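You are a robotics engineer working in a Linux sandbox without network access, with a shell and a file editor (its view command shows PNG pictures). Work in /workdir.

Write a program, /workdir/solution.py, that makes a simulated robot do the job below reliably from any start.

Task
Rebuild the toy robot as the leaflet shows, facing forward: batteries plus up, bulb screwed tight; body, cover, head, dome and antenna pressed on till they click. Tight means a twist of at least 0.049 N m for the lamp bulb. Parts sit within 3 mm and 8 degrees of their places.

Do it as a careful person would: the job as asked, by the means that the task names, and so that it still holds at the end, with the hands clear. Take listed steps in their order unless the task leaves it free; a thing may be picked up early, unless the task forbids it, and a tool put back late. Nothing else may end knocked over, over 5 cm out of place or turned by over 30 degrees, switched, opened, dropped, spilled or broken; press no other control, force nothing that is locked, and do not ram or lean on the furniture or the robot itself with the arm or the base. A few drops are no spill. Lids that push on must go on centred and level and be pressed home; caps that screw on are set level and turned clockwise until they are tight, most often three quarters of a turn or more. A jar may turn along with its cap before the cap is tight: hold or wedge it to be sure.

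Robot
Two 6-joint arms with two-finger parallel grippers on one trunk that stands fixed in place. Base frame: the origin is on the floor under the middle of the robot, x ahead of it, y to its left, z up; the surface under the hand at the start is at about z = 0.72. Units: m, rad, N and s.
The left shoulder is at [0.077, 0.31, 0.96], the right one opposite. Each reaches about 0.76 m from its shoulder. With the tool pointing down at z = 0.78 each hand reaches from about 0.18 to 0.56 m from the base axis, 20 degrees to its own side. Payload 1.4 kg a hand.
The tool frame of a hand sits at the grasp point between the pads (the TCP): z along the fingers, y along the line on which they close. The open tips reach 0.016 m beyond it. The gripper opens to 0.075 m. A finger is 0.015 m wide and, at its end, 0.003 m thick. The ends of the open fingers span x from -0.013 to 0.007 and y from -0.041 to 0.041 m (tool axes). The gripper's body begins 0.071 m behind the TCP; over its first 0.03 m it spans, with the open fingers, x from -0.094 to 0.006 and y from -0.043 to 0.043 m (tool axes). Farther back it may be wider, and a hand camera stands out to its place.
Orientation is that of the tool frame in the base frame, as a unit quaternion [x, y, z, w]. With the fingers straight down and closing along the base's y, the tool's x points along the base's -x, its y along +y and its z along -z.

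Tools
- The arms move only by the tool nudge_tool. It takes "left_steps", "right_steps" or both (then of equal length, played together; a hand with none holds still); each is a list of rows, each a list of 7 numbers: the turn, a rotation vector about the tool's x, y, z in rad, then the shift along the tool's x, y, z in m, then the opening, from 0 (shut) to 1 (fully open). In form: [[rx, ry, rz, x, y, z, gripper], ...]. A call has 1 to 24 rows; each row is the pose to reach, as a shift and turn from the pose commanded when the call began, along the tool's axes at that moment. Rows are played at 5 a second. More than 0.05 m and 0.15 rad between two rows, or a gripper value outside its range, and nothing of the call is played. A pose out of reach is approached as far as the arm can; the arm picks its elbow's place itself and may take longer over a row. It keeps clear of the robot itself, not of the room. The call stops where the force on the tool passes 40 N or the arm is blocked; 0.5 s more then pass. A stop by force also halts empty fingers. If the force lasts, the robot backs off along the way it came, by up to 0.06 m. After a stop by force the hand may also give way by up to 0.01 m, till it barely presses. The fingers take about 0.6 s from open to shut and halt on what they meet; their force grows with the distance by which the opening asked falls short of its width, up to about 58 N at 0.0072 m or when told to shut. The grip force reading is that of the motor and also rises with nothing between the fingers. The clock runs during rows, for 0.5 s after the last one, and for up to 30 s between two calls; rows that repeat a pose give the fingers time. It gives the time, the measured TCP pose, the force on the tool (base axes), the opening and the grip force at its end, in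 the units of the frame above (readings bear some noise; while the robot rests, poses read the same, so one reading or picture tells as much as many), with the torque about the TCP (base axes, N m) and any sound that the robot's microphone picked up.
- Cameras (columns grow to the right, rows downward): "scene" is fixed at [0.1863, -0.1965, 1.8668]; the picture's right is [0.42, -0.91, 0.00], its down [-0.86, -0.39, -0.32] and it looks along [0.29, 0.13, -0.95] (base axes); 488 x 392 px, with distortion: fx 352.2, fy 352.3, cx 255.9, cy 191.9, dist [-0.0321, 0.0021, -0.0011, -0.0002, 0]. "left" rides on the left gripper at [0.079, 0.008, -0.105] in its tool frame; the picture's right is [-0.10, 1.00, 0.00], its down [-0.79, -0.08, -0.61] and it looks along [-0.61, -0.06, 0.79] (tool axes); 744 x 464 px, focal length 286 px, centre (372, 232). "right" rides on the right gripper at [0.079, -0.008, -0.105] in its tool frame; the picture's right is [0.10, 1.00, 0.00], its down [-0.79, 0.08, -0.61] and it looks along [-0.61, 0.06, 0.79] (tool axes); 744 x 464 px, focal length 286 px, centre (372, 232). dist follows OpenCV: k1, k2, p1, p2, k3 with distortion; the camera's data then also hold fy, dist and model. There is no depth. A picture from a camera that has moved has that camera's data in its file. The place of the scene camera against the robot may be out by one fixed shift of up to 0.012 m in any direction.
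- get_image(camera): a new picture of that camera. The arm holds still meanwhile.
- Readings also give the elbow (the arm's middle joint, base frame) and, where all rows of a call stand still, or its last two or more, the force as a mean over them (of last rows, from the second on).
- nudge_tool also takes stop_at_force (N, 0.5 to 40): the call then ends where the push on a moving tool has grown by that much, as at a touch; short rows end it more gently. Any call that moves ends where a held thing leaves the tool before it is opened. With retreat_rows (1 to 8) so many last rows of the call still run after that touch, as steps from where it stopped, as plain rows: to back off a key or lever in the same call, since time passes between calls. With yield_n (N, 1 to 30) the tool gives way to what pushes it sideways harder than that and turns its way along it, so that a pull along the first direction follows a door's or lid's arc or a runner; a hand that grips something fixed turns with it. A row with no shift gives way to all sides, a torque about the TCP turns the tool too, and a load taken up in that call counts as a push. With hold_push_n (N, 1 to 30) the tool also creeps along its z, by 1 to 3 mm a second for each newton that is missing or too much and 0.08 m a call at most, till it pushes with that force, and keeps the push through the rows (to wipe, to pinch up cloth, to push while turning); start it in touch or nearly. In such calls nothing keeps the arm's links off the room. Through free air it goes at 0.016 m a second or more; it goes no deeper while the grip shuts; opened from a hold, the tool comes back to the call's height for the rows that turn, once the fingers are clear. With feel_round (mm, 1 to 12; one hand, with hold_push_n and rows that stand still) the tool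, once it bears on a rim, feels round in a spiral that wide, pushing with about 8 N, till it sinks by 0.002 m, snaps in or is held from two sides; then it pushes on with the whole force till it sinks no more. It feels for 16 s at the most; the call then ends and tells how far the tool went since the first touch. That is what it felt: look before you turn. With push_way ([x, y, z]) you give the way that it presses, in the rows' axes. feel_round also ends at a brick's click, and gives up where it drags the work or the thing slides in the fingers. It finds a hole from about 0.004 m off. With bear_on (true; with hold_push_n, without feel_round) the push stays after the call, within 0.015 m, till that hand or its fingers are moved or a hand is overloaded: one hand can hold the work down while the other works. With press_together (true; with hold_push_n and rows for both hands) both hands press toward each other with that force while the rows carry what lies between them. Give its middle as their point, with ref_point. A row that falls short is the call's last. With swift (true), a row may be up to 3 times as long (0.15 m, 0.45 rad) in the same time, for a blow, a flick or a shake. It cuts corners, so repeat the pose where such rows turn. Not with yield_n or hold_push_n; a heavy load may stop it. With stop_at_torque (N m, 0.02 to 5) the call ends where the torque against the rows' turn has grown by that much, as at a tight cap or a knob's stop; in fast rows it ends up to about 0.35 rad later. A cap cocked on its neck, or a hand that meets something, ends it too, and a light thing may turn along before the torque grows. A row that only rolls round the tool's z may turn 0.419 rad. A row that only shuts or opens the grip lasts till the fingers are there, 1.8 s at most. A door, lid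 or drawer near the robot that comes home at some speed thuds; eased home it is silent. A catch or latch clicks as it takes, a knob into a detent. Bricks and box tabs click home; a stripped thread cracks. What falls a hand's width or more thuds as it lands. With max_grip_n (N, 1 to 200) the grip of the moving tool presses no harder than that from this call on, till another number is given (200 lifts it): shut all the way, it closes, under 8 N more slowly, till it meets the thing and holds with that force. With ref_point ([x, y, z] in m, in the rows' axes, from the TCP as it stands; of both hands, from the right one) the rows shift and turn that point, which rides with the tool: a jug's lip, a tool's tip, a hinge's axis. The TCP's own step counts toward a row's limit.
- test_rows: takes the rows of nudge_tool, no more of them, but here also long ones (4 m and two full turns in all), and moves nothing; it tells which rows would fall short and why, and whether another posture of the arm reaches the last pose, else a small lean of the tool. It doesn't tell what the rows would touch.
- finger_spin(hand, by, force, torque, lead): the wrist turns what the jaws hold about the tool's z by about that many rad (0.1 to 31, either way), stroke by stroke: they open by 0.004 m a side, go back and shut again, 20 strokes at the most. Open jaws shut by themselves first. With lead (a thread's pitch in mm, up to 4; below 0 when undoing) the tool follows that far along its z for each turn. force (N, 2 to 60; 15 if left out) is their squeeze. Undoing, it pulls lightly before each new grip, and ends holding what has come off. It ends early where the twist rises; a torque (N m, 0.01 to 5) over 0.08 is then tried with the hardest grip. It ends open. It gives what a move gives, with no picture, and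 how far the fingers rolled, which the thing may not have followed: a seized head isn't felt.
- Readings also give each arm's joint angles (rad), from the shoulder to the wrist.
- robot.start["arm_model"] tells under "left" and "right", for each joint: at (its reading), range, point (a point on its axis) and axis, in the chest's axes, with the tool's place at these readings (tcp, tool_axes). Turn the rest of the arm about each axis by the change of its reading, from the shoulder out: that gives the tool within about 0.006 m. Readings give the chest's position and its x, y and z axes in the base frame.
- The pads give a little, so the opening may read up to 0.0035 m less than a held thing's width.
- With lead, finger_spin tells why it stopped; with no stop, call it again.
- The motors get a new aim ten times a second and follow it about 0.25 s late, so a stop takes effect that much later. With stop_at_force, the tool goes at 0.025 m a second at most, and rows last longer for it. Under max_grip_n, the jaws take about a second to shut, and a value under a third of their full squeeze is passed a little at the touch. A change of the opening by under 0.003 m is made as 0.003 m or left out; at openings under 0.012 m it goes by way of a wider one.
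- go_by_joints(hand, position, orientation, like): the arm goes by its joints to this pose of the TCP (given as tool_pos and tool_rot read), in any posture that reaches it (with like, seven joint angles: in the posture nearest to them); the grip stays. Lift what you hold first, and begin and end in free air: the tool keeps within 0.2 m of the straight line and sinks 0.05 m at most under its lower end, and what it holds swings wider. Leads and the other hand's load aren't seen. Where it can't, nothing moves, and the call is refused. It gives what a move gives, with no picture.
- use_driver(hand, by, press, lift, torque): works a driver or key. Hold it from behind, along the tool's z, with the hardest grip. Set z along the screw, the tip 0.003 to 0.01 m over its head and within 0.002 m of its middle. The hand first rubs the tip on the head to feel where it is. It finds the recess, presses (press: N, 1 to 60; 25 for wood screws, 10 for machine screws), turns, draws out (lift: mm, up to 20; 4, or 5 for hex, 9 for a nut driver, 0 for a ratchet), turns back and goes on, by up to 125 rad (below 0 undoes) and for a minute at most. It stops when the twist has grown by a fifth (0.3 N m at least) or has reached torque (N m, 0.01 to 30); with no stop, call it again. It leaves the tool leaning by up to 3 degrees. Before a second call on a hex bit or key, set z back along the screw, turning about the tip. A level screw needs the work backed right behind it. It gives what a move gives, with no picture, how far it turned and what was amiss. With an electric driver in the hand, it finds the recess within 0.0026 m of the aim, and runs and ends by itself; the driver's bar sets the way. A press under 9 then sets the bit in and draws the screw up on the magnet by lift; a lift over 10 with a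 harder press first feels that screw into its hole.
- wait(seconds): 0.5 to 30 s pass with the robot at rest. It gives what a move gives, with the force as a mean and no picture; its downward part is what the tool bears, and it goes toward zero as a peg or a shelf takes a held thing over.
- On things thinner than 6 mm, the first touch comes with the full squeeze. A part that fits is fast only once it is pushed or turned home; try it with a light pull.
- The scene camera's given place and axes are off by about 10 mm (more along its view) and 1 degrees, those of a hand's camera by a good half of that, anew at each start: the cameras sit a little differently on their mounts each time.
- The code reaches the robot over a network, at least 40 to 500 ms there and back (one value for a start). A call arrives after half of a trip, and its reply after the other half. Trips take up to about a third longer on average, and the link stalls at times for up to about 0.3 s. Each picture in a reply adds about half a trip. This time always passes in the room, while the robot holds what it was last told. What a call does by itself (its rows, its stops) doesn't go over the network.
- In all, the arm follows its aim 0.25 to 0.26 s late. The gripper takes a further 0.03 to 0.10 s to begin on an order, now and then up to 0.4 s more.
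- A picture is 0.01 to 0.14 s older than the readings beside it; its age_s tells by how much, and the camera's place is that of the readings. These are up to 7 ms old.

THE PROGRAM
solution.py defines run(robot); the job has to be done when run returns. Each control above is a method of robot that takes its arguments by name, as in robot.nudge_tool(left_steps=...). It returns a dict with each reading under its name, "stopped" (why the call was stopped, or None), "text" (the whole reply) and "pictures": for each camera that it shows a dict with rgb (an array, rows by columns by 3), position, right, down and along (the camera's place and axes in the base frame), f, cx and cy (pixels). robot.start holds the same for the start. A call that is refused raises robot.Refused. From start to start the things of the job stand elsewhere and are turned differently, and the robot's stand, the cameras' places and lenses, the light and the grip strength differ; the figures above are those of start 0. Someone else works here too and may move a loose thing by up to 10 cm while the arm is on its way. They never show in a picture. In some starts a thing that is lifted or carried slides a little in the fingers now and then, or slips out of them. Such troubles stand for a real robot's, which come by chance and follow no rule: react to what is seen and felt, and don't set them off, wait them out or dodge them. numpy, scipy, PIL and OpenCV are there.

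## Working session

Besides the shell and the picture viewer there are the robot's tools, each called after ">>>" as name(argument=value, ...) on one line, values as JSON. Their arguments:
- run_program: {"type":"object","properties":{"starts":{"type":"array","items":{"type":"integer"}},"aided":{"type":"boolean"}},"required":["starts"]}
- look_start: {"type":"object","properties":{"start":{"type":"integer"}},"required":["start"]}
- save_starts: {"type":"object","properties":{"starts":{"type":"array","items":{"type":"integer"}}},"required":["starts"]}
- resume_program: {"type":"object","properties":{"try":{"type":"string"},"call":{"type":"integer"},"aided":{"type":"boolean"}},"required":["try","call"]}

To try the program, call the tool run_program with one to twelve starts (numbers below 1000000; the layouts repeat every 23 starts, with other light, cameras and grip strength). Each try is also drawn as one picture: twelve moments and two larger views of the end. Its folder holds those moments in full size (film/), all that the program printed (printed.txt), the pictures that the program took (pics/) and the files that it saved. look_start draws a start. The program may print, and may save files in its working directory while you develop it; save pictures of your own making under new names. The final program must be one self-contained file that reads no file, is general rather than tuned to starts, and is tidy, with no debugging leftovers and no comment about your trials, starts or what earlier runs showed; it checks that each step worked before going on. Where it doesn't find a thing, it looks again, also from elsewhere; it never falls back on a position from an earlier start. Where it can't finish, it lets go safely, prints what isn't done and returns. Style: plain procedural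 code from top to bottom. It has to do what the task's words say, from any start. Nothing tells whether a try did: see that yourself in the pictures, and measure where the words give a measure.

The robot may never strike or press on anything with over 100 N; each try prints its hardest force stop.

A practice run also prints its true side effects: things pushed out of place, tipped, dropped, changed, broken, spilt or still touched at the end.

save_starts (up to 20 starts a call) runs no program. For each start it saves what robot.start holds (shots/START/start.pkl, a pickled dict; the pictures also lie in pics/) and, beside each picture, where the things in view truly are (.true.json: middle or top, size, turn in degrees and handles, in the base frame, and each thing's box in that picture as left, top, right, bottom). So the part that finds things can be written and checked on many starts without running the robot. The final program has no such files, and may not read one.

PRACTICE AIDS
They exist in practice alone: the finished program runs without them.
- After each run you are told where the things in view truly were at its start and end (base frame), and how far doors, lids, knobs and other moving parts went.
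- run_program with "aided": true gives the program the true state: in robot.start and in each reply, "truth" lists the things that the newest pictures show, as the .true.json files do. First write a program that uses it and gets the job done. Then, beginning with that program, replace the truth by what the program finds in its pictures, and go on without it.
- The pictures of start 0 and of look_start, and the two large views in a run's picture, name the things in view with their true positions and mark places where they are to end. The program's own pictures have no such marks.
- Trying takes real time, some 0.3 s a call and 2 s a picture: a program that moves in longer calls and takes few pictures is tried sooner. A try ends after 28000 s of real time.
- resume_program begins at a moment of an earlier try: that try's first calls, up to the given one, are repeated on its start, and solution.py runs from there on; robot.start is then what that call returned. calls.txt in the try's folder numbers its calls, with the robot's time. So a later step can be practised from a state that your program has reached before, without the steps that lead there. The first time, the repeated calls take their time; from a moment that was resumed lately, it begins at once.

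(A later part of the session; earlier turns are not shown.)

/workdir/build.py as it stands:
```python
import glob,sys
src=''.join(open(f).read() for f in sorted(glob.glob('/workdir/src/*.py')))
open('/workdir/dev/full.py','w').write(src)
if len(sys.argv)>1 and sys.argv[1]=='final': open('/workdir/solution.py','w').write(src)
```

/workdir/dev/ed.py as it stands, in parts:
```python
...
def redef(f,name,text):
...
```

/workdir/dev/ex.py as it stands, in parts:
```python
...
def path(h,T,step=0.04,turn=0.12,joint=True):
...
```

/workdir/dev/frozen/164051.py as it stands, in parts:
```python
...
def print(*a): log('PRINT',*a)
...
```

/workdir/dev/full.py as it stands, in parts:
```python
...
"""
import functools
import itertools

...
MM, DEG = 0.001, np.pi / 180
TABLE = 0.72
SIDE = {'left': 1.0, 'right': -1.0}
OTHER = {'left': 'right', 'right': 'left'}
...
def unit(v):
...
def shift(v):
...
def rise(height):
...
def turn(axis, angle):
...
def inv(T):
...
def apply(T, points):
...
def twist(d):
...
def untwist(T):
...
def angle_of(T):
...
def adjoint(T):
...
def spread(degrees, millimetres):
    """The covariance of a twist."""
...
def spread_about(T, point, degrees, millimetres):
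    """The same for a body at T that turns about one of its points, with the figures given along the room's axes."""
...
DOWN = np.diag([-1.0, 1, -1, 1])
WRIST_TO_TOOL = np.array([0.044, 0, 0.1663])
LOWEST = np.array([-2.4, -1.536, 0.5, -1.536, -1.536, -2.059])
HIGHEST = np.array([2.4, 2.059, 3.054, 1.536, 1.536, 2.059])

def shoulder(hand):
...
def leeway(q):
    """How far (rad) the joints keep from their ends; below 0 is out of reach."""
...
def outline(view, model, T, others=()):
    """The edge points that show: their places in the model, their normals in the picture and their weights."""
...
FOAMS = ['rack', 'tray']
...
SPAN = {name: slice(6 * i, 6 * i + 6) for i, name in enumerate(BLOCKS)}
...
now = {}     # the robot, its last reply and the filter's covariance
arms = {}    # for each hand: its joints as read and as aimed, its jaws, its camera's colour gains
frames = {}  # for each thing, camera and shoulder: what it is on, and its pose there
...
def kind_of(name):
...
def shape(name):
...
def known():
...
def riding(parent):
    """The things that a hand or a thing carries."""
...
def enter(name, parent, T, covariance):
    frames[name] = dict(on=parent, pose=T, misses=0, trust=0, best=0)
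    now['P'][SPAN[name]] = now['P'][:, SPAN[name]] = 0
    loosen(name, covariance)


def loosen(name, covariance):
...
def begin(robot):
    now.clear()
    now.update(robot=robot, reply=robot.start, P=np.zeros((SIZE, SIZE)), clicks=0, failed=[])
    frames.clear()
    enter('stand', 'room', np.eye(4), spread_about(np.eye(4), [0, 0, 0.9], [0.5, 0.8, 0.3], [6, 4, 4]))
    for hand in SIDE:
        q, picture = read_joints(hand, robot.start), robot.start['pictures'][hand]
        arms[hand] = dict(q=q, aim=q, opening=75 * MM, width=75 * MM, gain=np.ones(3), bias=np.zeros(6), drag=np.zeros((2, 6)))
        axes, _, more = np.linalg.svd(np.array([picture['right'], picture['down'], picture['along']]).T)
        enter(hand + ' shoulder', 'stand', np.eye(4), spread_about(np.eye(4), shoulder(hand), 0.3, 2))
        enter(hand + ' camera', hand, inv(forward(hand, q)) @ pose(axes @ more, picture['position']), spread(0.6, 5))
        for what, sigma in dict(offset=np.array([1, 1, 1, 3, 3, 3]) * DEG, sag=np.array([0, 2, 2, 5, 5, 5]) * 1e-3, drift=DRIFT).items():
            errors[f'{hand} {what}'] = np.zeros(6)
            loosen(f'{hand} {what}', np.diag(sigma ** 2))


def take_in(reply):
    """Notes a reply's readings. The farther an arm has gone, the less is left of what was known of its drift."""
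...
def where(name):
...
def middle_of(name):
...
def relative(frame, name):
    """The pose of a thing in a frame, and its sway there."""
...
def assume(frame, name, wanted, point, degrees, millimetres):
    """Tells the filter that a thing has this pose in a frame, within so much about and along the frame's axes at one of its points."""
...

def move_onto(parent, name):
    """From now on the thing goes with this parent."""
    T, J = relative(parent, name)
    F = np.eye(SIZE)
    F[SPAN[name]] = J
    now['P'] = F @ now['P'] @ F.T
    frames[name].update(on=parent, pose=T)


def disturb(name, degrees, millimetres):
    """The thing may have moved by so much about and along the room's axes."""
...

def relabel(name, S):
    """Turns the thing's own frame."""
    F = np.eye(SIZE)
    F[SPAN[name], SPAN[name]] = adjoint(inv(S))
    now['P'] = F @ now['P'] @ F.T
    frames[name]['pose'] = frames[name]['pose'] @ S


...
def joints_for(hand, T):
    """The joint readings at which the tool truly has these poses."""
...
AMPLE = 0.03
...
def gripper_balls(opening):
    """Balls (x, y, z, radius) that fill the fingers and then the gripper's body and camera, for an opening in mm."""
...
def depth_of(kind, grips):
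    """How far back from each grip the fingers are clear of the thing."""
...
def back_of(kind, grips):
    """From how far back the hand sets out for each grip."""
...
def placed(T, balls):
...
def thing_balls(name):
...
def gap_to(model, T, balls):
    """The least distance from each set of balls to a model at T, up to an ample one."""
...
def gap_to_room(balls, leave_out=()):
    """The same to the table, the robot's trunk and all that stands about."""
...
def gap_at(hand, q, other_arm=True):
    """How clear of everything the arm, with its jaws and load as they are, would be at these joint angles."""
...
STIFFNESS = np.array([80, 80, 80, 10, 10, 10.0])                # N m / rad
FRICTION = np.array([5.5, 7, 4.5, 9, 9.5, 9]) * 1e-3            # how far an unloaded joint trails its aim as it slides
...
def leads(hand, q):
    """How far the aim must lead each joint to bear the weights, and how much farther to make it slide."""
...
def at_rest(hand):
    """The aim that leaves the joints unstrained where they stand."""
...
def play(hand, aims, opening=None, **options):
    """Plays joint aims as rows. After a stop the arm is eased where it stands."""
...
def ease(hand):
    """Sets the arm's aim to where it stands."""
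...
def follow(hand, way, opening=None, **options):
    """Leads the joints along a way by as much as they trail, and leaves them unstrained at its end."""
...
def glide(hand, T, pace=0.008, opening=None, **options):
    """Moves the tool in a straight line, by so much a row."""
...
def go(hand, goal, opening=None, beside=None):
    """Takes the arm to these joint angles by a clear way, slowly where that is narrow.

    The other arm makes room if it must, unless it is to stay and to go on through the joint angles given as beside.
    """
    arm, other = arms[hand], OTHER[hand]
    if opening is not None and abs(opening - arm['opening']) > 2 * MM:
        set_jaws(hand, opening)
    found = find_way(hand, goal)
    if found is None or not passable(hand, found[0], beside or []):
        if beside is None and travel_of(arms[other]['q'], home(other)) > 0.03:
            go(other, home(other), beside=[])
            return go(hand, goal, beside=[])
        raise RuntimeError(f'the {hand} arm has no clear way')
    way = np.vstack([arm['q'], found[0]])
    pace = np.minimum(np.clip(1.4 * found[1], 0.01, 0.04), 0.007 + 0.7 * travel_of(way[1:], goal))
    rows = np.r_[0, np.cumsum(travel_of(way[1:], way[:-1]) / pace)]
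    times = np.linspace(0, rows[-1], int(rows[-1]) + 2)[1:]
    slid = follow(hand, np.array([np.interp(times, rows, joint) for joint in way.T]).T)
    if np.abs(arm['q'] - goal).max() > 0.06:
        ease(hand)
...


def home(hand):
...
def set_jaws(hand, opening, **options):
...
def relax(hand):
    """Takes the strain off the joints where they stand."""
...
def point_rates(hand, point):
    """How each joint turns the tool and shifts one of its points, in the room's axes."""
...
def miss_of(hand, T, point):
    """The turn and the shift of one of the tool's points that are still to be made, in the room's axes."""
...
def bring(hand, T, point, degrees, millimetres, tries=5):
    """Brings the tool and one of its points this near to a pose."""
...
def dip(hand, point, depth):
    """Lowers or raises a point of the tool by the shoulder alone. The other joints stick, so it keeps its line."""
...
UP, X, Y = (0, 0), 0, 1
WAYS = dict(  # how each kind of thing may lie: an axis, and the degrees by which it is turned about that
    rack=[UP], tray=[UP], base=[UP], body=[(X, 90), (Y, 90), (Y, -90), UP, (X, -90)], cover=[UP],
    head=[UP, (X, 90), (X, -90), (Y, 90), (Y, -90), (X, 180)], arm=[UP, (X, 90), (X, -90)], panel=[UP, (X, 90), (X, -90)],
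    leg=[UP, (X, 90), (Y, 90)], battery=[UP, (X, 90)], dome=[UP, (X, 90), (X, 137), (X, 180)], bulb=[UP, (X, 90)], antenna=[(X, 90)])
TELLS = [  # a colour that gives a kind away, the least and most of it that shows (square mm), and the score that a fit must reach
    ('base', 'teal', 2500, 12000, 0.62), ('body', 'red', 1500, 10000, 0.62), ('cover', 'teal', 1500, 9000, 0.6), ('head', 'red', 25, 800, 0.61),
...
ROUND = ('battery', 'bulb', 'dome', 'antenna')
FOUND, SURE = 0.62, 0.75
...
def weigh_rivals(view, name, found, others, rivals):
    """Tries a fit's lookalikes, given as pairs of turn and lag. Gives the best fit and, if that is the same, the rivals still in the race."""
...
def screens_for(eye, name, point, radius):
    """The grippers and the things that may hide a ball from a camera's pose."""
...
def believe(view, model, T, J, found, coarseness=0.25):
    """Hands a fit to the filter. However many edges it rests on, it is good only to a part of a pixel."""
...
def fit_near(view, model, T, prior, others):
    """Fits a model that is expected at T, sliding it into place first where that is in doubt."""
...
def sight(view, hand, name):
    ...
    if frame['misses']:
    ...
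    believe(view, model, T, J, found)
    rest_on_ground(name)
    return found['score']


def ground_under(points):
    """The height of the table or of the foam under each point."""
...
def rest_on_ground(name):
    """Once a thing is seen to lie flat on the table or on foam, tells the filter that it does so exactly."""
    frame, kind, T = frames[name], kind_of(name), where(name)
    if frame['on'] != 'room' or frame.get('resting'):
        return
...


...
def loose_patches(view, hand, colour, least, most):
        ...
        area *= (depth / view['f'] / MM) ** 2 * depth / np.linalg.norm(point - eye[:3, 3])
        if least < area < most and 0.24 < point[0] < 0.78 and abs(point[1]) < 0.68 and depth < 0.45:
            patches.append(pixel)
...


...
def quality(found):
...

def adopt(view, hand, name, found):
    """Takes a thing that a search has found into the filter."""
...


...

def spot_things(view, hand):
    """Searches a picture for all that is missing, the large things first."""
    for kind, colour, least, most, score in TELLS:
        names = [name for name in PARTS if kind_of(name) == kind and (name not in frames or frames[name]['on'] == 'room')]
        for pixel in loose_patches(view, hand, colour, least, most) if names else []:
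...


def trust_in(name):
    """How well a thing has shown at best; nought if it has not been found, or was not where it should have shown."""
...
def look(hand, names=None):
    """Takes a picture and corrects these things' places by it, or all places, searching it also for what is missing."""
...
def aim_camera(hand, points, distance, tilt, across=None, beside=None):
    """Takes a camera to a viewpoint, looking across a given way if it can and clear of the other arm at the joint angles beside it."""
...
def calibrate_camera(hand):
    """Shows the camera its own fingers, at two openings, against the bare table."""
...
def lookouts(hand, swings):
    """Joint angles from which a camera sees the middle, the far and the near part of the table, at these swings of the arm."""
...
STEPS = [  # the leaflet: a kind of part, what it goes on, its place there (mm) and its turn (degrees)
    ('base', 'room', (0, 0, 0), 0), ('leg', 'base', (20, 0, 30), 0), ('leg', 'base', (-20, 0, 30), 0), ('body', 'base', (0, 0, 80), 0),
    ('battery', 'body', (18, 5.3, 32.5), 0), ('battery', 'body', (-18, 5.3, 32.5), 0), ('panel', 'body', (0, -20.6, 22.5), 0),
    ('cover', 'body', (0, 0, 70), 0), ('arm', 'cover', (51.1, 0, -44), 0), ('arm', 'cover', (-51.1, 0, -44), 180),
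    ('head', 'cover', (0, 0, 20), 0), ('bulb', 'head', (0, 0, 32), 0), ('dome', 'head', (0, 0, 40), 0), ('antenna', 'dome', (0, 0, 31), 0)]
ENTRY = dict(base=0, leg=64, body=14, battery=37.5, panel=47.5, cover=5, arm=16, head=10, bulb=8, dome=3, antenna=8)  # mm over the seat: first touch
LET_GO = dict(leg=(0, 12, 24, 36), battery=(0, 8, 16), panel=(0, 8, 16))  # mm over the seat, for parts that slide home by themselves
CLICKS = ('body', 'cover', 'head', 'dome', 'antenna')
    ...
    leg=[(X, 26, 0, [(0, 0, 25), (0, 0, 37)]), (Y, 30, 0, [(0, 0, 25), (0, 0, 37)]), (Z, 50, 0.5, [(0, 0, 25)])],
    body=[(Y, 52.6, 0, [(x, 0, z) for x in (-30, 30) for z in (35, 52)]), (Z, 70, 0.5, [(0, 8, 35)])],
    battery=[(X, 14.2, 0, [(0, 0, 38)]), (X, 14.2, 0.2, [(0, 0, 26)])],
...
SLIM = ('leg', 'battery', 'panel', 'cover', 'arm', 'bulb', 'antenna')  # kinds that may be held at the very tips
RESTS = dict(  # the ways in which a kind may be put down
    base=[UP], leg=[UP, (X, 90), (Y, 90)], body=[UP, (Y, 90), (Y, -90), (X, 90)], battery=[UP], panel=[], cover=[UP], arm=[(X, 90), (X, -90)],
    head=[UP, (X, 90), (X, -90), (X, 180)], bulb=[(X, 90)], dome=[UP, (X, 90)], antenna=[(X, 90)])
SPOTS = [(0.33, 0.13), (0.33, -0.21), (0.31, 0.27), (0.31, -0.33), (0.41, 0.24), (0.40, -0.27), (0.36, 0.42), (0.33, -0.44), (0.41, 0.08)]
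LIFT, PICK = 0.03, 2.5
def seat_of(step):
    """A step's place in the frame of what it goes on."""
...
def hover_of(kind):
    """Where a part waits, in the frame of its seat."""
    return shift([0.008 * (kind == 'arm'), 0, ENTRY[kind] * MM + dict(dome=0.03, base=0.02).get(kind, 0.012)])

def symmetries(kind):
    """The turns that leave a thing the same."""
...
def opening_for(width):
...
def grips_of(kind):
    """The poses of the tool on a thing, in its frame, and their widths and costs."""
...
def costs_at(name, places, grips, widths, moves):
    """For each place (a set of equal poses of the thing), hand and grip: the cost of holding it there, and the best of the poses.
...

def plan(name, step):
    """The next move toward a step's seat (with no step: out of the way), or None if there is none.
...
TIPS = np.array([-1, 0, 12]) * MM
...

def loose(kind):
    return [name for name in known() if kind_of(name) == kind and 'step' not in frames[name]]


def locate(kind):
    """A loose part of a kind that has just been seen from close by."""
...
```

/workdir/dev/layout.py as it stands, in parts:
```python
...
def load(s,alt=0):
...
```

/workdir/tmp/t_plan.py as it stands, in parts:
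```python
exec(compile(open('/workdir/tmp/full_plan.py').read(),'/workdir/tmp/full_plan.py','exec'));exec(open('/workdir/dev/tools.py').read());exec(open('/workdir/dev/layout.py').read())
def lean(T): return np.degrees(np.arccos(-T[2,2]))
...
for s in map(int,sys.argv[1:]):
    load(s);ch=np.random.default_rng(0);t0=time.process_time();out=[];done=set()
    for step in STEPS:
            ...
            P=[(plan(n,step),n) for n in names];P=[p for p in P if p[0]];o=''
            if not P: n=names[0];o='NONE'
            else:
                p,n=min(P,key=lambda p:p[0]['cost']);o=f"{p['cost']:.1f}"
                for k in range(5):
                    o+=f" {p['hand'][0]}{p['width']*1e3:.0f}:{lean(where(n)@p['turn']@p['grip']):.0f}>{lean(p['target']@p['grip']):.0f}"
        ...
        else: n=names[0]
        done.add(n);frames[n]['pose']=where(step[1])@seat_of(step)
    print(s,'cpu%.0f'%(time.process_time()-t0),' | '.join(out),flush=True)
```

```bash
cd /workdir; cp -r src tmp/src_before_018; python - <<'E'
import sys; sys.path.insert(0,'/workdir/dev'); from ed import *
sub('a',"import functools\n","import contextlib\nimport functools\n")
# ---- world
sub('d',"    frames[name] = dict(on=parent, pose=T, misses=0, trust=0, best=0)\n","    frames.setdefault(name, dict(best=0, fumbles=0)).update(on=parent, pose=T, misses=0, trust=0, resting=False)\n")
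sub('d',"clicks=0, failed=[])","clicks=0, failed=[], trying=[])")
sub('d',"def relabel(name, S):",'''def play_in_jaws(name, degrees, millimetres):
    """The covariance of a held thing that may have slid by so much between the pads."""
    A = adjoint(inv(frames[name]['pose']) @ shift(TIPS))
    return A @ spread(degrees * np.array([0.25, 1, 0.25]), millimetres * np.array([1, 0.08, 1])) @ A.T


def relabel(name, S):''')
sub('a',"WRIST_TO_TOOL = np.array([0.044, 0, 0.1663])\n","WRIST_TO_TOOL = np.array([0.044, 0, 0.1663])\nTIPS, TIPS_END = np.array([(-1, 0, 12), (-0.6, 0, 15)]) * MM\n")
# ---- motion
redef('f','press','''
def press(hand, point, force, sway=0.0):
    """Bears straight down with a point of the tool, each joint leading by as much as it will give, and may sway round (both in N)."""
    give, friction = point_rates(hand, point)[3:] / STIFFNESS, leads(hand, arms[hand]['q'])[1]
    aim = at_rest(hand) - force * give[2] - friction * np.tanh(force * give[2] / 0.015)
    sides = sway * np.array([(np.cos(a), np.sin(a)) for a in np.arange(12) * np.pi / 5]) @ give[:2]
    circle = aim + sides + FRICTION * np.tanh(sides / 0.004) if sway else []
    play(hand, [*np.linspace(arms[hand]['aim'], aim, 5)[1:], *circle, aim, aim])


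def push_along(hand, goal, way):
    """Pushes with the fingertips along a way to a pose, a little harder each time that they stick."""
    force, before = 0.5, np.inf
    for _ in range(22):
        left = miss_of(hand, goal, TIPS_END)[3:] @ way
        if left < 3 * MM:
            break
        force, before = min(force + (before - left < 3.5 * MM), 12), left
        q = joints_for(hand, shift(-way * max(left - 8 * MM, 0)) @ goal)
        (bearing, friction), lead = leads(hand, q), force * way @ point_rates(hand, TIPS_END)[3:] / STIFFNESS
        aim = q + bearing + lead + friction * np.tanh((q - arms[hand]['q'] + lead) / 0.006)
        play(hand, [*np.linspace(arms[hand]['aim'], aim, 4)[1:], aim])
    relax(hand)
''')
sub('f',"    if opening is not None and abs(opening - arm['opening']) > 2 * MM:","    if opening is not None and abs(opening - arm['opening']) > 2 * MM and not riding(hand):")
# ---- sight
sub('g',"cover=[UP],\n","cover=[UP, (X, 90), (X, -90)],\n")
sub('g',"arm=[UP, (X, 90), (X, -90)], panel=[UP, (X, 90), (X, -90)],\n    leg=","arm=[UP, (X, 90), (X, -90), (Y, 90)],\n    panel=[UP, (X, 90), (X, -90)], leg=")
sub('g',"battery=[UP, (X, 90)], dome=[UP, (X, 90), (X, 137), (X, 180)], bulb","battery=[UP, (X, 90)], dome=[UP, (X, 90), (X, 137), (X, 180)],\n    bulb")
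redef('g','sight','''
def might_move(name):
    """What has moved if a thing is not in its place, by what covariance, and by which turns of the thing besides.

    It slides in the jaws or on the table; a part that is home goes with the whole toy.
    """
    frame = frames[name]
    if frame['on'] in SIDE:
        pads = inv(frame['pose']) @ shift(TIPS)
        return name, play_in_jaws(name, 6, 4), pads @ turn(1, np.array([0, 14, -14, 28, -28]) * DEG) @ inv(pads)
    if frame['on'] != 'room' and frame.get('home'):
        return might_move(frame['on'])
    flat = np.array([0.02, 0.02, 1]) if frame['resting'] else np.ones(3)
    return name, spread_about(where(name), shape(name)['middle'], 5 * flat, 5 * flat[[2, 2, 0]]), [np.eye(4)]


def sight(view, hand, name):
    """Corrects a thing's place by a picture. Gives how well it showed, or None if too little of it is in view."""
    model, frame = shape(name), frames[name]
    T, J = relative(hand + ' camera', name)
    if apply(T, model['middle'])[2] < 0.04:
        return None
    others = screens_for(where(hand + ' camera'), name, middle_of(name), model['radius'])
    shown = outline(view, model, T, others)[2].sum()
    if shown < 9 or shown < 0.25 * outline(view | dict(centre=view['size'] * 5, size=view['size'] * 10), model, T)[2].sum():
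        return None
    prior = J @ now['P'] @ J.T + spread(0.1, 0.1)
    found = fit_near(view, model, T, prior, others)
    if found['score'] < SURE and (shown > 50 or not frame.get('home')):
        mover, moved, turns = might_move(name)
        wider = prior + J[:, SPAN[mover]] @ moved @ J[:, SPAN[mover]].T
        second = max((fit_near(view, model, T @ S, wider, others) for S in turns[:5 if found['score'] < 0.55 else 1]), key=evidence)
        if second['score'] > max(FOUND, found['score'] + max(0.07, 3 / shown)) and second['shown'] > 0.7 * shown:
            found = second
            loosen(mover, moved * max(1, angle_of(inv(T) @ found['pose']) / (8 * DEG)) ** 2)
    frame['misses'] = (frame['misses'] + 1) * (found['score'] < 0.45)
    frame['trust'] = 0 if frame['misses'] else max(frame['trust'], quality(found))
    frame['best'] = max(frame['best'], frame['trust'])
    if frame['misses']:
        return found['score']
    if frame.get('rivals') and 'step' not in frame:
        found, frame['rivals'] = weigh_rivals(view, name, found, others, frame['rivals'])
        if frame['rivals'] is None:
            adopt(view, hand, name, found, frame['on'])
            return found['score']
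    believe(view, model, T, J, found)
    rest_on_ground(name)
    return found['score']
''')
sub('g',"def adopt(view, hand, name, found):","def adopt(view, hand, name, found, parent='room'):")
sub('g',"""    rest_on_ground(name)
    if name == 'rack':
        now.setdefault('shop', where(name))""","""    move_onto(parent, name)
    rest_on_ground(name)
    if name == 'rack':
        now.setdefault('shop', where(name))""")
sub('g',"frame['on'] != 'room' or frame.get('resting')","frame['on'] != 'room' or frame['resting']")
sub('g',"0.24 < point[0] < 0.78","0.19 < point[0] < 0.78")
sub('g',"(name not in frames or frames[name]['on'] == 'room')]","(name not in frames or name in loose(kind))]")
sub('g',"def spot_things(view, hand):",'''def loose(kind):
    return [name for name in riding('room') if kind_of(name) == kind and 'step' not in frames[name]]


def spot_things(view, hand):''')
# ---- plan
sub('h',"SPOTS = [(0.33, 0.13), (0.33, -0.21), (0.31, 0.27), (0.31, -0.33), (0.41, 0.24), (0.40, -0.27), (0.36, 0.42), (0.33, -0.44), (0.41, 0.08)]",
 "SPOTS = [(0.33, 0.13), (0.33, -0.21), (0.33, 0.21), (0.32, -0.33), (0.41, 0.2), (0.40, -0.27), (0.33, -0.44), (0.41, 0.08), (0.48, -0.07)]")
sub('h',"LET_GO = dict(","IN = dict(leg=61.5, body=11.5, battery=35.2, panel=45.2, cover=3.4, arm=13.9, head=8.8, bulb=5.8, dome=2.4, antenna=6.2)  # and: its foot is in\nLET_GO = dict(")
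sub('h',"dict(dome=0.03, base=0.02)","dict(dome=0.03, base=0.02, cover=0.02)")
sub('h',"(Z, 70, 0.5, [(0, 8, 35)])],","(Z, 70, 0.5, [(0, 8, 35)]),\n          (Z, 70, 0.8, [(x, 16, 35) for x in (-19, 0, 19)])],")
sub('h',"def plan(name, step):",'''def grip_cost(name, other=None, move=np.eye(4)):
    """How hard a thing is to take as it lies, or would be if it or another thing were moved so."""
    (grips, widths, extra), moved = grips_of(kind_of(name)), frames[other or name]
    before, moved['pose'] = moved['pose'], move @ moved['pose']
    cost = costs_at(name, (where(name) @ symmetries(kind_of(name)))[None], grips, widths, [rise(LIFT)])[0] + extra
    moved['pose'] = before
    return cost.min()


def easiest(name, grips, width, moves, extra=0):
    """The cost, the hand and the grip, of those given, that suit a thing best where it stands."""
    cost = costs_at(name, where(name)[None, None], grips, np.full(len(grips), width), moves)[0][0] + extra
    h, g = np.unravel_index(cost.argmin(), cost.shape)
    return cost[h, g], list(SIDE)[h], grips[g]


def slide_of(name, point, way, length):
    """The move that a thing on the table makes when it is pushed at a point."""
    move, middle, gyration = np.eye(4), middle_of(name), 0.52 * shape(name)['radius']
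    for _ in range(8):
        arm = move[:3, :3] @ (point - middle) * [1, 1, 0]
        pace = (gyration ** 2 * way + arm * (arm @ way)) / (gyration ** 2 + arm @ arm) * length / 8
        move = shift(apply(move, middle) + pace) @ turn(2, np.cross(arm, pace)[2] / gyration ** 2) @ shift(-apply(move, middle)) @ move
    return move


def shoves_of(name):
    """The pushes with shut fingers that a thing on the table allows: cost, hand, the tool's first pose, way, travel and the thing's move."""
    corners = apply(where(name), shape(name)['corners'])
    low, high = corners[:, 2].min(), corners[:, 2].max()
    height = TABLE + 0.007 if name in FOAMS else max(TABLE + 0.007, 0.6 * low + 0.4 * high)
    ring = np.c_[cv2.boxPoints(cv2.minAreaRect(np.float32(corners[:, :2] / MM))) * MM, np.full(4, height)]
    tools = turn(2, np.arange(12) * 30 * DEG)[:, None, None] @ turn(1, np.pi - np.array([0, 20, 35, 48, 60]) * DEG)[:, None] \\
        @ turn(2, np.arange(4) * 90 * DEG) @ shift(-TIPS_END)
    balls = placed(where(name), thing_balls(name))
    neighbours = [other for other in known() if other != name and gap_to(shape(other), where(other), balls) < AMPLE and not (
        (other in FOAMS and low > TABLE + 0.008) or (name in FOAMS and ground_under(middle_of(other)[None])[0] > TABLE))]
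    shares, lengths = ([0.35, 0.5, 0.65], [0.022]) if name in FOAMS else ([0.14, 0.5, 0.86], [0.02, 0.04])
    for (a, b), share, length in itertools.product(zip(ring, np.roll(ring, 1, 0)), shares, lengths):
        point, way = a + share * (b - a), unit(ring.mean(0) - (a + b) / 2)
        move, starts = slide_of(name, point, way, length), shift(point - 0.012 * way) @ tools.reshape(-1, 4, 4)
        gaps = gap_to(shape(name), where(name), placed(starts, gripper_balls(0)))
        starts, gaps = starts[gaps > 4 * MM], gaps[gaps > 4 * MM]
        blocked = any(gap_to(shape(other), where(other), placed(move, balls)) < min(gap_to(shape(other), where(other), balls), 0.004) - 0.003
                      for other in neighbours)
        strays = np.linalg.norm(apply(move, middle_of(name)) - middle_of(name) + frames[name].get('shoved', 0)) > 0.04
        if len(starts) and not blocked and not (name in FOAMS and strays):
            cost, hand, grip = easiest(name, inv(where(name)) @ starts, -7 * MM, [shift(way * (length + 0.008))])
            yield cost, hand, where(name) @ grip, way, length + gap_to(shape(name), where(name), placed(where(name) @ grip, gripper_balls(0))), move


def way_out(name):
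    """The best way to a thing that is hard to grip: another part to set aside, or a thing and a push for it. None if nothing helps."""
    near = [other for other in riding('room') if other != name and 'step' not in frames[other]
            and np.linalg.norm(middle_of(other) - middle_of(name)) < 0.13 + shape(other)['radius']]
    ways = [(grip_cost(name) - 0.5, None)]
    for other in near:
        if grip_cost(name, other, rise(1.0)) < ways[0][0] - 0.5:
            if other in FOAMS:
                ways += [(grip_cost(name, other, shove[5]) + 0.4 * shove[0], (other, shove)) for shove in shoves_of(other) if shove[0] < np.inf]
            elif RESTS[kind_of(other)]:
                ways += [(grip_cost(name, other, rise(1.0)) + 0.4 * grip_cost(other), (other, None))]
    for shove in shoves_of(name):
        if shove[0] < np.inf:
            balls = placed(rise(0.02) @ shove[5] @ where(name), thing_balls(name))
            far = min(np.linalg.norm(apply(shove[5], middle_of(name)) - shoulder(hand)) for hand in SIDE)
            ways += [(min(grip_cost(name, name, shove[5]), 30 * far - 50 * gap_to_room(balls, [name])) + 0.4 * shove[0] + 1, (name, shove))]
    return min(ways, key=lambda way: way[0])[1]


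def plan(name, step):''')
E
cat > src/i_skills.py <<'E'


# ---------------------------------------------------------------- Picking up and putting down

SQUEEZE = dict(base=45, body=40, cover=40, head=40, bulb=15, dome=20)  # N; 25 for the rest


def hands_for(point):
    """The hands in the order in which they suit for a look at a place."""
    return sorted(SIDE, key=lambda hand: bool(riding(hand)) - SIDE[hand] * point[1])


def look_at(points, distance, tilt, across=None):
    """Looks at a place with the hand that can, and gives that hand."""
    for hand in hands_for(points.mean(0)):
        with contextlib.suppress(RuntimeError):
            aim_camera(hand, points, distance, tilt, across)
            look(hand)
            return hand
    raise RuntimeError('no camera has a view of the place')


def doubt_of(name, frame='room'):
    """How far (m) a thing's outer points may be from where they are thought to be."""
    A = adjoint(shift(-shape(name)['middle'])) @ relative(frame, name)[1]
    variance = np.diag(A @ now['P'] @ A.T)
    return np.sqrt(variance[3:].sum() + variance[:2 if kind_of(name) in ROUND else 3].sum() * shape(name)['radius'] ** 2)


def landmarks(name):
    return apply(where(name), shape(name)['middle'] + 1.1 * (thing_balls(name)[:60:4, :3] - shape(name)['middle']))


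def line_of_sight(hand, point):
    return (point - where(hand + ' camera')[:3, 3]) * [1, 1, 0]


def inspect(name):
    """Looks at a loose thing from close by, and from other sides if that leaves a doubt. Tells whether it was there."""
    across = None
    for _ in range(3):
        hand = look_at(landmarks(name), 0.125 + shape(name)['radius'], 40, across)
        if trust_in(name) < 0.55:
            return False
        if not frames[name].get('rivals') and doubt_of(name, hand) < 2.5 * MM and trust_in(name) > 0.7:
            break
        across = line_of_sight(hand, middle_of(name))
    return True


def widest_opening(name, tool, width):
    """As wide an opening as there is room for round a thing."""
    for opening in np.minimum(width + np.array([18, 12]) * MM, 75 * MM):
        balls = placed(np.array([tool, tool @ rise(-0.015)]), gripper_balls(round(opening / MM)))
        balls[..., 2] = np.maximum(balls[..., 2], TABLE + 0.006 + balls[..., 3])
        if gap_to_room(balls, [name]).min() > 2.5 * MM:
            return opening
    return opening_for(width)


def watch(hand, name):
    """Looks at a thing that the hand is about to touch, and at its neighbours. It must be where it was."""
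    before = where(name)
    near = [other for other in known() if other != name and np.linalg.norm(middle_of(other) - middle_of(name)) < 0.13]
    if look(hand, [name] + near)[name] and frames[name]['misses'] and 'step' not in frames[name]:
        raise RuntimeError(f'the {kind_of(name)} is not where it was')
    moved = np.linalg.norm(apply(before, shape(name)['corners']) - apply(where(name), shape(name)['corners']), axis=1).max()
    if moved > 0.012 + 0.05 * shape(name)['radius']:
        raise RuntimeError(f'the {kind_of(name)} has moved')


def surround(name, hand, grip, width):
    """Gets the open jaws round a thing. Where they have little room, they try a little to either side too."""
    kind, opening = kind_of(name), widest_opening(name, where(name) @ grip, width)
    now['trying'] = [(hand, joints_for(hand, where(name) @ grip))]
    go(hand, joints_for(hand, where(name) @ grip @ rise(-back_of(kind, grip))), opening)
    watch(hand, name)
    slack, depth = (opening - width) / 2 / MM, depth_of(kind, grip)
    for aside in (0, 1.3, -1.3)[:3 if slack < 5 else 1]:
        before = grip @ shift([0, aside * MM, -depth - 0.003])
        bring(hand, where(name) @ before, TIPS, 3, 0.45 * slack, 2)
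        if slack < 5:
            watch(hand, name)
            bring(hand, where(name) @ before, TIPS, 2.5, 0.3 * slack, 3)
            bring(hand, where(name) @ before @ rise(min(depth, 0.005)), TIPS, 2.5, 0.45 * slack, 2)
        glide(hand, where(name) @ grip, 0.004)
        if np.linalg.norm(miss_of(hand, where(name) @ grip, TIPS)[3:]) < 0.007:
            return bring(hand, where(name) @ grip, TIPS, 4, [2, 2, 1.2 if kind in SLIM else 2.5], 2)
        glide(hand, where(name) @ grip @ rise(-depth - 0.012), 0.005)
        touch(name, 3)
        watch(hand, name)
    raise RuntimeError(f'the fingers did not get round the {kind}')


def touch(name, amount):
    """A thing, or the toy that it is on, may have moved by about so many mm and degrees."""
    mover, moved, _ = might_move(name)
    loosen(mover, moved * (amount / 5) ** 2)


def take_hold(name, hand, grip, width):
    """Shuts the jaws on a thing."""
    surround(name, hand, grip, width)
    opening = arms[hand]['opening']
    set_jaws(hand, 0, max_grip_n=SQUEEZE.get(kind_of(name), 25))
    if not -min(4.5 * MM, 0.75 * width) < arms[hand]['width'] - width < 2.5 * MM:
        set_jaws(hand, opening)
        frames[name]['resting'] = False
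        disturb(name, 15, 6)
        raise RuntimeError(f'the jaws did not shut squarely on the {kind_of(name)}')
    disturb(name, 3, 1.5)
    move_onto(hand, name)
    frames[name].update(width=arms[hand]['width'], resting=False, fumbles=0)
    assume(hand, name, inv(grip), apply(grip, TIPS), [1, 1e3, 1.5], [1e3, 0.3, 1e3])


def has_slipped(name):
    return arms[frames[name]['on']]['width'] < max(frames[name]['width'] - 3.5 * MM, 0.4 * frames[name]['width'])


def check_hold(name):
    """Measures afresh how a thing sits in the jaws, for it may have slid."""
    if has_slipped(name):
        raise RuntimeError(f'the {kind_of(name)} has slipped from the jaws')
    before = frames[name]['pose']
    loosen(name, play_in_jaws(name, 2, 1.3))
    score = look(frames[name]['on'], [name])[name]
    if angle_of(inv(before) @ frames[name]['pose']) > 35 * DEG:
        raise RuntimeError(f'the {kind_of(name)} sits another way round in the jaws')
    return score


def pick(name, move):
    hand = move['hand']
    frames[name]['fumbles'] += 1
    relabel(name, move['turn'])
    frames[name]['rivals'] = [(inv(move['turn']) @ S @ move['turn'], lag) for S, lag in frames[name].get('rivals') or []]
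    take_hold(name, hand, move['grip'], move['width'])
    glide(hand, rise(max(LIFT, frames[name].pop('lift', 0))) @ where(hand), 0.005)
    check_hold(name)


def let_go(name, parent='room'):
    """Opens the jaws and draws the hand back."""
    hand = frames[name]['on']
    move_onto(parent, name)
    open_up(hand, name, frames[name]['width'])


def open_up(hand, name, width):
    relax(hand)
    set_jaws(hand, min(widest_opening(name, where(hand), width + 1 * MM), width + 13 * MM))
    disturb(name, 3, 1.5)
    draw_back(hand, back_of(kind_of(name), inv(where(name)) @ where(hand)))


def draw_back(hand, back=0.035):
    """Takes the hand back along its fingers, or as near to that as it can go."""
    tool = where(hand)
    for T in (tool @ rise(-back), rise(0.4 * back) @ tool @ rise(-0.6 * back), rise(back) @ tool):
        if leeway(joints_for(hand, T)) > 0:
            return glide(hand, T, 0.006)


def put_down(name, target):
    hand = frames[name]['on']
    now['trying'] = [(hand, joints_for(hand, target @ inv(frames[name]['pose'])))]
    go(hand, joints_for(hand, rise(0.022) @ target @ inv(frames[name]['pose'])))
    check_hold(name)
    glide(hand, rise(-0.002) @ target @ inv(frames[name]['pose']), 0.004)
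    let_go(name)
    look(hand)


def shove(name, hand, start, way, travel, move):
    """Pushes a thing along the table with the shut fingers."""
    grip = inv(where(name)) @ start
    now['trying'] = [(hand, joints_for(hand, start))]
    go(hand, joints_for(hand, start @ rise(-back_of(kind_of(name), grip))), 0)
    watch(hand, name)
    start = where(name) @ grip
    bring(hand, start, TIPS_END, 4, 1.8, 2)
    push_along(hand, shift(way * (travel + 2 * MM)) @ start, way)
    share = np.clip(miss_of(hand, start, TIPS_END)[3:] @ -way / travel, 0, 1)
    middle = middle_of(name)
    move = shift(middle) @ twist(share * untwist(shift(-middle) @ move @ shift(middle))) @ shift(-middle)
    frames[name]['shoved'] = frames[name].get('shoved', 0) + apply(move, middle) - middle
    for other in [name] + [other for other in riding('room') if name in FOAMS and other != name and lies_on(name, other)]:
        frames[other].update(pose=move @ frames[other]['pose'], resting=False, fumbles=0)
        disturb(other, [2, 2, 7], [7, 7, 2])
    glide(hand, shift(-0.008 * way) @ where(hand), 0.005)
    draw_back(hand, 0.05)
    look(hand)
    inspect(name)


# ---------------------------------------------------------------- Putting parts in and making them fast

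ASIDES = [[(0, 0)] * 3, [(0, 0), (0.7, 0), (-0.7, 0), (0, 0.7), (0, -0.7)], [(0, 0), (1, 1), (-1, -1), (1, -1), (-1, 1)]]  # mm


def foot_of(kind):
    """The point of a part that meets its seat first."""
    return np.array([0, 0, 0.064 - ENTRY['arm'] * MM if kind == 'arm' else 0])


def off_seat(name, step):
    """The turn (rad) and the shift of its foot (m) by which a part is off its seat, in the seat's axes."""
    T, foot = inv(seat_of(step)) @ relative(step[1], name)[0], foot_of(step[0])
    tilt = np.r_[np.cross([0, 0, 1], T[:3, 2])[:2], 0] if step[0] in ROUND and T[2, 2] > 0 else untwist(T)[:3]
    return np.r_[tilt, apply(T, foot) - foot]


def look_at_toy(name, step):
    """Both cameras look at the toy and a part for it, first the one that did not bring the part."""
    toy = [other for other in known() if frames[other].get('home')]
    touch('base', 0.25)
    if frames[name]['on'] in SIDE:
        if has_slipped(name):
            raise RuntimeError(f'the {step[0]} has slipped from the jaws')
        loosen(name, play_in_jaws(name, 0.3, 0.15))
    scores = [look(hand, toy + [name]) for hand in (OTHER[now['worker']], now['worker'])]
    seen = [score[other] for score in scores for other in toy if score[other] and kind_of(other) in ('base', 'body', 'cover', 'head')]
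    if 0 < max(seen, default=0) < 0.45:
        frames['base']['lost'] = True
        raise RuntimeError('the toy is not where it was')
    return max(score[name] for score in scores)


def line_up(name, step, height, aside=(0, 0)):
    """Brings a part just over its seat, where a dip of the shoulder will lead it in."""
    hand, kind, off = frames[name]['on'], step[0], off_seat(name, step)
    if np.linalg.norm(off[:3]) > 35 * DEG or np.linalg.norm(off[3:5]) > 0.035:
        raise RuntimeError(f'the {kind} is far from its seat')
    point = apply(frames[name]['pose'], foot_of(kind))
    slant = point_rates(hand, point)[3:, 1]
    over = slant / slant[2] * height + np.array([*aside, ENTRY[kind]]) * MM
    fine, tries = (1.0, 3) if height > 3 * MM else (0.5 if kind in ('leg', 'body', 'head') else 0.3, 4)
    bring(hand, shift(over) @ where(step[1]) @ seat_of(step) @ inv(frames[name]['pose']), point,
          [1.3, 1.3, 6 if kind in ROUND else 0.6 if kind in ('panel', 'cover') else 1.2], [fine, fine, 1.3], tries)


def lead_in(name, step, asides):
    """Gets a part's foot into its seat, trying round about if it lands on the rim. Tells whether it is in."""
    hand, kind, entry = frames[name]['on'], step[0], ENTRY[step[0]] * MM
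    line_up(name, step, 4 * MM)
    look_at_toy(name, step)
    for aside in asides:
        line_up(name, step, 2.2 * MM, aside)
        point = apply(frames[name]['pose'], foot_of(kind))
        dip(hand, point, off_seat(name, step)[5] - entry + min(entry, 5 * MM) + 1 * MM)
        look_at_toy(name, step)
        if entry - 3 * MM < off_seat(name, step)[5] < entry + 1.5 * MM:
            press(hand, point, 3.0 if where(hand)[2, 2] < -0.8 else 2.0, 0.6)
            relax(hand)
            look_at_toy(name, step)
        height = off_seat(name, step)[5]
        if height < IN[kind] * MM or height > entry + 3 * MM:
            return height < entry
        dip(hand, point, height - entry - 2.2 * MM)
    return False


def press_home(hand, point):
    """Presses harder and harder till there is a click."""
    for force in (6, 11, 15, 18, 21, 24, 27, 30):
        if not now['clicks']:
            press(hand, point, force, 0.5 * (force > 20))
    relax(hand)


def lower_in(name, step, height):
    """Takes a part that has entered down its seat. Tells whether it may be let go."""
    hand, kind = frames[name]['on'], step[0]
    point, upright = apply(frames[name]['pose'], foot_of(kind)), where(hand)[2, 2] < -np.cos(32 * DEG)
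    if kind in CLICKS and upright:
        press_home(hand, point)
        return now['clicks'] > 0
    for _ in range(2):
        glide(hand, where(step[1]) @ seat_of(step) @ rise(height - 1 * MM) @ inv(frames[name]['pose']), 0.003)
        look_at_toy(name, step)
        if off_seat(name, step)[5] < height + (8 if kind in LET_GO else 4.6) * MM:
            break
        press(hand, point, 3.0 if upright else 2.0, 0.6)
        relax(hand)
    return True


def put_in(name, step, target):
    """Puts a held part into its seat while the other camera watches, from another side after each failure."""
    hand, kind, seat = frames[name]['on'], step[0], where(step[1]) @ seat_of(step)
    height = apply(inv(seat) @ target, shape(name)['middle'])[2] - shape(name)['middle'][2]
    relabel(name, inv(target) @ seat @ rise(height))
    frames[name]['rivals'] = [] if kind == 'leg' else frames[name]['rivals']
    tools = np.array([seat @ hover_of(kind), seat @ rise(height)]) @ inv(frames[name]['pose'])
    now.update(trying=[(hand, joints_for(hand, tools[1]))], worker=hand, clicks=0)
    go(hand, joints_for(hand, tools[0]))
    check_hold(name)
    mouth = apply(seat, foot_of(kind)) + [0, 0, ENTRY[kind] * MM]
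    ring = mouth + [(x, y, z) for x, y in ((0.012, 0), (-0.012, 0), (0, 0.012), (0, -0.012)) for z in (0.002, 0.014)]
    beside = list(joints_for(hand, np.array([*tools, tools[1] @ rise(-back_of(kind, inv(frames[name]['pose'])))])))
    if arms[OTHER[hand]]['opening'] > 0.01:
        set_jaws(OTHER[hand], 0.004)
    for watcher, asides in zip([hand, OTHER[hand], OTHER[hand]], ASIDES):
        aim_camera(OTHER[hand], ring, 0.14, 60, line_of_sight(watcher, mouth), beside)
        loosen(name, play_in_jaws(name, 1.5, 1.5))
        look_at_toy(name, step)
        if lead_in(name, step, asides) and lower_in(name, step, height):
            break
        glide(hand, rise(hover_of(kind)[2, 3] - off_seat(name, step)[5]) @ where(hand), 0.004)
        touch(step[1], 1.5)
        disturb(step[1], [0.3, 0.3, 1.5], [0.5, 0.5, 0.3]) if step[1] != 'base' else None
        look_at_toy(name, step)
    else:
        raise RuntimeError(f'the {kind} does not go in')
    frames[name].update(step=step, presses=0)
    let_go(name, step[1])
    if kind in LET_GO:
        frames[name]['pose'] = seat_of(step)
        disturb(name, 0.5, [0.3, 0.3, 4 + 0.4 * height / MM])


def press_on_top(name, step):
    """Presses a part home with the tips of the shut fingers."""
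    leans = np.array([0, 7, -7, 14, -14, 22, -22]) * DEG
    top = dict(body=0.07, head=0.04).get(step[0], shape(name)['corners'][:, 2].max())
    grips = rise(top) @ turn(2, np.arange(0, 360, 15) * DEG)[:, None] @ turn(1, np.pi + leans) @ shift(-TIPS_END)
    cost, hand, grip = easiest(name, grips.reshape(-1, 4, 4), -7 * MM, [rise(0.015)], np.tile(5 * np.abs(leans), 24))
    if cost == np.inf:
        raise RuntimeError(f'no hand can get on top of the {step[0]}')
    now.update(trying=[(hand, joints_for(hand, where(name) @ grip))], worker=hand)
    go(hand, joints_for(hand, rise(0.015) @ where(name) @ grip), 0)
    watch(hand, name)
    bring(hand, rise(0.004) @ where(name) @ grip, TIPS_END, 3, [0.9, 0.9, 1.5], 3)
    dip(hand, TIPS_END, 7 * MM)
    press_home(hand, TIPS_END)
    glide(hand, rise(0.025) @ where(hand), 0.005)


def press_by_grip(name, step):
    """Grips a part from above where it stands and presses it home: hard if it has a catch, else lightly."""
    grips, widths, extra = (np.concatenate([column] * len(symmetries(step[0]))) for column in grips_of(step[0]))
    grips = np.repeat(symmetries(step[0]), len(grips_of(step[0])[0]), 0) @ grips
    upright = (where(name) @ grips)[:, 2, 2] < -np.cos(32 * DEG)
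    choices = [(*easiest(name, grips[some], width, [rise(-max(0, off_seat(name, step)[5]))], extra[some] + 3 * np.arccos(-grips[some, 2, 2] ** 3 * 0 + np.abs(grips[some, 2, 2]).clip(0, 1))), width)
               for width in np.unique(widths[upright]) for some in [upright & (widths == width)]]
    cost, hand, grip, width = min(choices, key=lambda choice: choice[0], default=[np.inf] * 4)
    if cost == np.inf:
        raise RuntimeError(f'no hand can grip the {step[0]} from above')
    now['worker'] = hand
    surround(name, hand, grip, width)
    set_jaws(hand, 0, max_grip_n=SQUEEZE.get(step[0], 40))
    point = apply(inv(where(hand)) @ where(name), foot_of(step[0]))
    if step[0] in CLICKS:
        press_home(hand, point)
    else:
        press(hand, point, 6, 0.7)
    open_up(hand, name, width)


def screw_tight(name, step):
    """Turns the bulb clockwise, stroke by stroke, with a grip that slips before it can strip the thread. Tells whether it is tight."""
    half, width = 0.9, 14.6 * MM
    rolls = where(name) @ turn(2, np.array([-half, half])) @ inv(where(name))
    cost, hand, grip = easiest(name, rise(0.027) @ turn(2, np.arange(0, 360, 15) * DEG) @ DOWN @ shift([1.5 * MM, 0, 0]), width, rolls)
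    if cost == np.inf:
        raise RuntimeError('no hand can turn the bulb')
    now['worker'] = hand
    surround(name, hand, turn(2, half) @ grip, width)
    opening, tight = arms[hand]['opening'], False
    for stroke in range(18):
        set_jaws(hand, 0, max_grip_n=9)
        if abs(arms[hand]['width'] - width) < 2.5 * MM:
            axis = shift(apply(where(hand), [apply(inv(where(hand)), middle_of(name))[0], 0, 0.008]))
            turns = [turn(2, -angle) @ rise(-min(2 * angle, 1) * MM) for angle in np.linspace(0, 2 * half, 17)[1:]]
            follow(hand, joints_for(hand, axis @ np.array(turns) @ inv(axis) @ where(hand)))
        set_jaws(hand, opening)
        disturb(name, 0.3, [0.2, 0.2, 0.7])
        follow(hand, joints_for(hand, where(name) @ turn(2, np.linspace(-half, half, 15)[1:]) @ grip))
        look_at_toy(name, step)
        bring(hand, where(name) @ turn(2, half) @ grip, TIPS, 4, [1.2, 1.2, 1.5], 2)
        if off_seat(name, step)[5] < 0.9 * MM or stroke > 9:
            take_in(now['robot'].finger_spin(hand=hand, by=0.4, force=12, torque=0.07, lead=1.2))
            tight = 'twist' in now['reply']['text']
            ease(hand)
            set_jaws(hand, opening)
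            if tight:
                break
            bring(hand, where(name) @ turn(2, half) @ grip, TIPS, 4, [1.2, 1.2, 1.5], 2)
    draw_back(hand)
    return tight
E
cat > src/j_run.py <<'E'


# ---------------------------------------------------------------- The job

def survey():
    for hand, swings in (('left', [0, -24]), ('right', [-15, 12])):
        for q in lookouts(hand, swings):
            with contextlib.suppress(RuntimeError):
                go(hand, q, 75 * MM)
                look(hand)
        go(hand, home(hand))


def sighted(kind):
    """A loose part of a kind that is known and proves to be there, or None. One that has been moved already comes first, then the nearest."""
    for name in sorted(loose(kind), key=lambda name: (-frames[name].get('handled', 0), middle_of(name)[0])):
        if trust_in(name) and inspect(name):
            return name
    return None


def locate(kind):
    """Finds a loose part: where it was, else round about there, else anywhere on the table."""
    name = sighted(kind)
    places = [middle_of(other) * [1, 1, 0] for other in loose(kind)]
    grid = [np.array([x, y, 0]) for x in (0.28, 0.42, 0.56, 0.69) for y in np.arange(-0.5, 0.4, 0.14)]
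    start = places[0] if places else np.array([0.55, 0.2 if kind in ('leg', 'battery', 'panel', 'body') else -0.3, 0])
    for k, place in enumerate(places + sorted(grid, key=lambda place: np.linalg.norm(place - start))):
        if name:
            break
        with contextlib.suppress(RuntimeError):
            look_at(place + [(x, y, TABLE + 0.02) for x in (-0.04, 0.04) for y in (-0.04, 0.04)], 0.25 if k < len(places) else 0.19, 20)
            name = sighted(kind)
    if not name:
        raise LookupError(f'no {kind} is to be seen')
    return name


def make_way(name):
    """Sets a neighbour aside, or gives the thing or its foam a push. Tells whether there was such a thing to do."""
    other, push = way_out(name) or (None, None)
    if push:
        shove(other, *push[1:])
    elif other and inspect(other):
        move = plan(other, None)
        if move:
            pick(other, move)
            set_aside(other)
    frames[name].update(fumbles=0, handled=1)
    return other is not None


def set_aside(name):
    move = plan(name, None)
    if move is None:
        raise RuntimeError(f'there is no room to put the {kind_of(name)} down')
    put_down(name, move['target'])


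def advance(step):
    """Takes a part one move nearer to its seat."""
    kind, held = step[0], riding('left') + riding('right')
    if frames.get('base', {}).get('lost'):
        frames['base'].pop('step', None)
        frames['base']['trust'] = 0
        frames[locate('base')].update(step=STEPS[0], lost=False)
    if held and kind_of(held[0]) != kind:
        return set_aside(held[0])
    name = held[0] if held else locate(kind)
    if not held:
        move = plan(name, step)
        if (move is None or frames[name]['fumbles'] > 1) and make_way(name):
            return
        if move is None:
            raise RuntimeError(f'the {kind} cannot be gripped as it lies')
        pick(name, move)
    frames[name]['handled'] = 1
    move = plan(name, step)
    if move is None:
        set_aside(name)
    elif move['last'] and kind != 'base':
        put_in(name, step, move['target'])
    else:
        put_down(name, move['target'])
        if move['last']:
            frames[name]['step'] = step


def finish(name, step):
    """Checks a part that has been put in, and presses or screws it if it needs that. Tells whether it is home."""
    kind, frame = step[0], frames[name]
    if kind == 'base':
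        off = off_seat(name, step) if inspect(name) else np.ones(6)
        if np.abs(off[:3]).max() > 8 * DEG or np.abs(off[3:]).max() > 0.015:
            del frame['step']
        return 'step' in frame
    score, off = look_at_toy(name, step), off_seat(name, step)
    if (kind in CLICKS and now['clicks']) or frame.get('tight'):
        return True
    if 0 < score < 0.45 or np.abs(off[:3]).max() > 12 * DEG or np.abs(off[3:5]).max() > 4 * MM or off[5] > (ENTRY[kind] + 2) * MM:
        return unseat(name, step)
    if kind == 'bulb':
        frame['tight'] = screw_tight(name, step)
    elif off[5] < 2 * MM and kind not in CLICKS:
        return True
    elif frame['presses'] == 3:
        return unseat(name, step)
    else:
        frame['presses'] += 1
        (press_on_top if kind in CLICKS and frame['presses'] % 2 == (kind != 'antenna') else press_by_grip)(name, step)
        disturb(name, 1, [0.5, 0.5, 2 if kind in CLICKS else 5])
    return False


def unseat(name, step):
    """Counts a part as loose again."""
    frames[name]['lift'] = hover_of(step[0])[2, 3] - off_seat(name, step)[5]
    del frames[name]['step']
    move_onto('room', name)
    raise RuntimeError(f'the {step[0]} is not in its seat')


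def make_fast(name, step):
    """From now on the part counts as a piece of the toy."""
    if step[0] != 'base':
        enter(name, step[1], seat_of(step), spread_about(np.eye(4), foot_of(step[0]), [0.4, 0.4, 1.2], [0.35, 0.35, 0.25]))
    frames[name].update(home=True, rivals=[])


def recover():
    """After a mishap: forgets what has left the jaws, and backs the hands off."""
    for hand in SIDE:
        for name in riding(hand):
            if has_slipped(name):
                frames[name].pop('step', None)
                move_onto('room', name)
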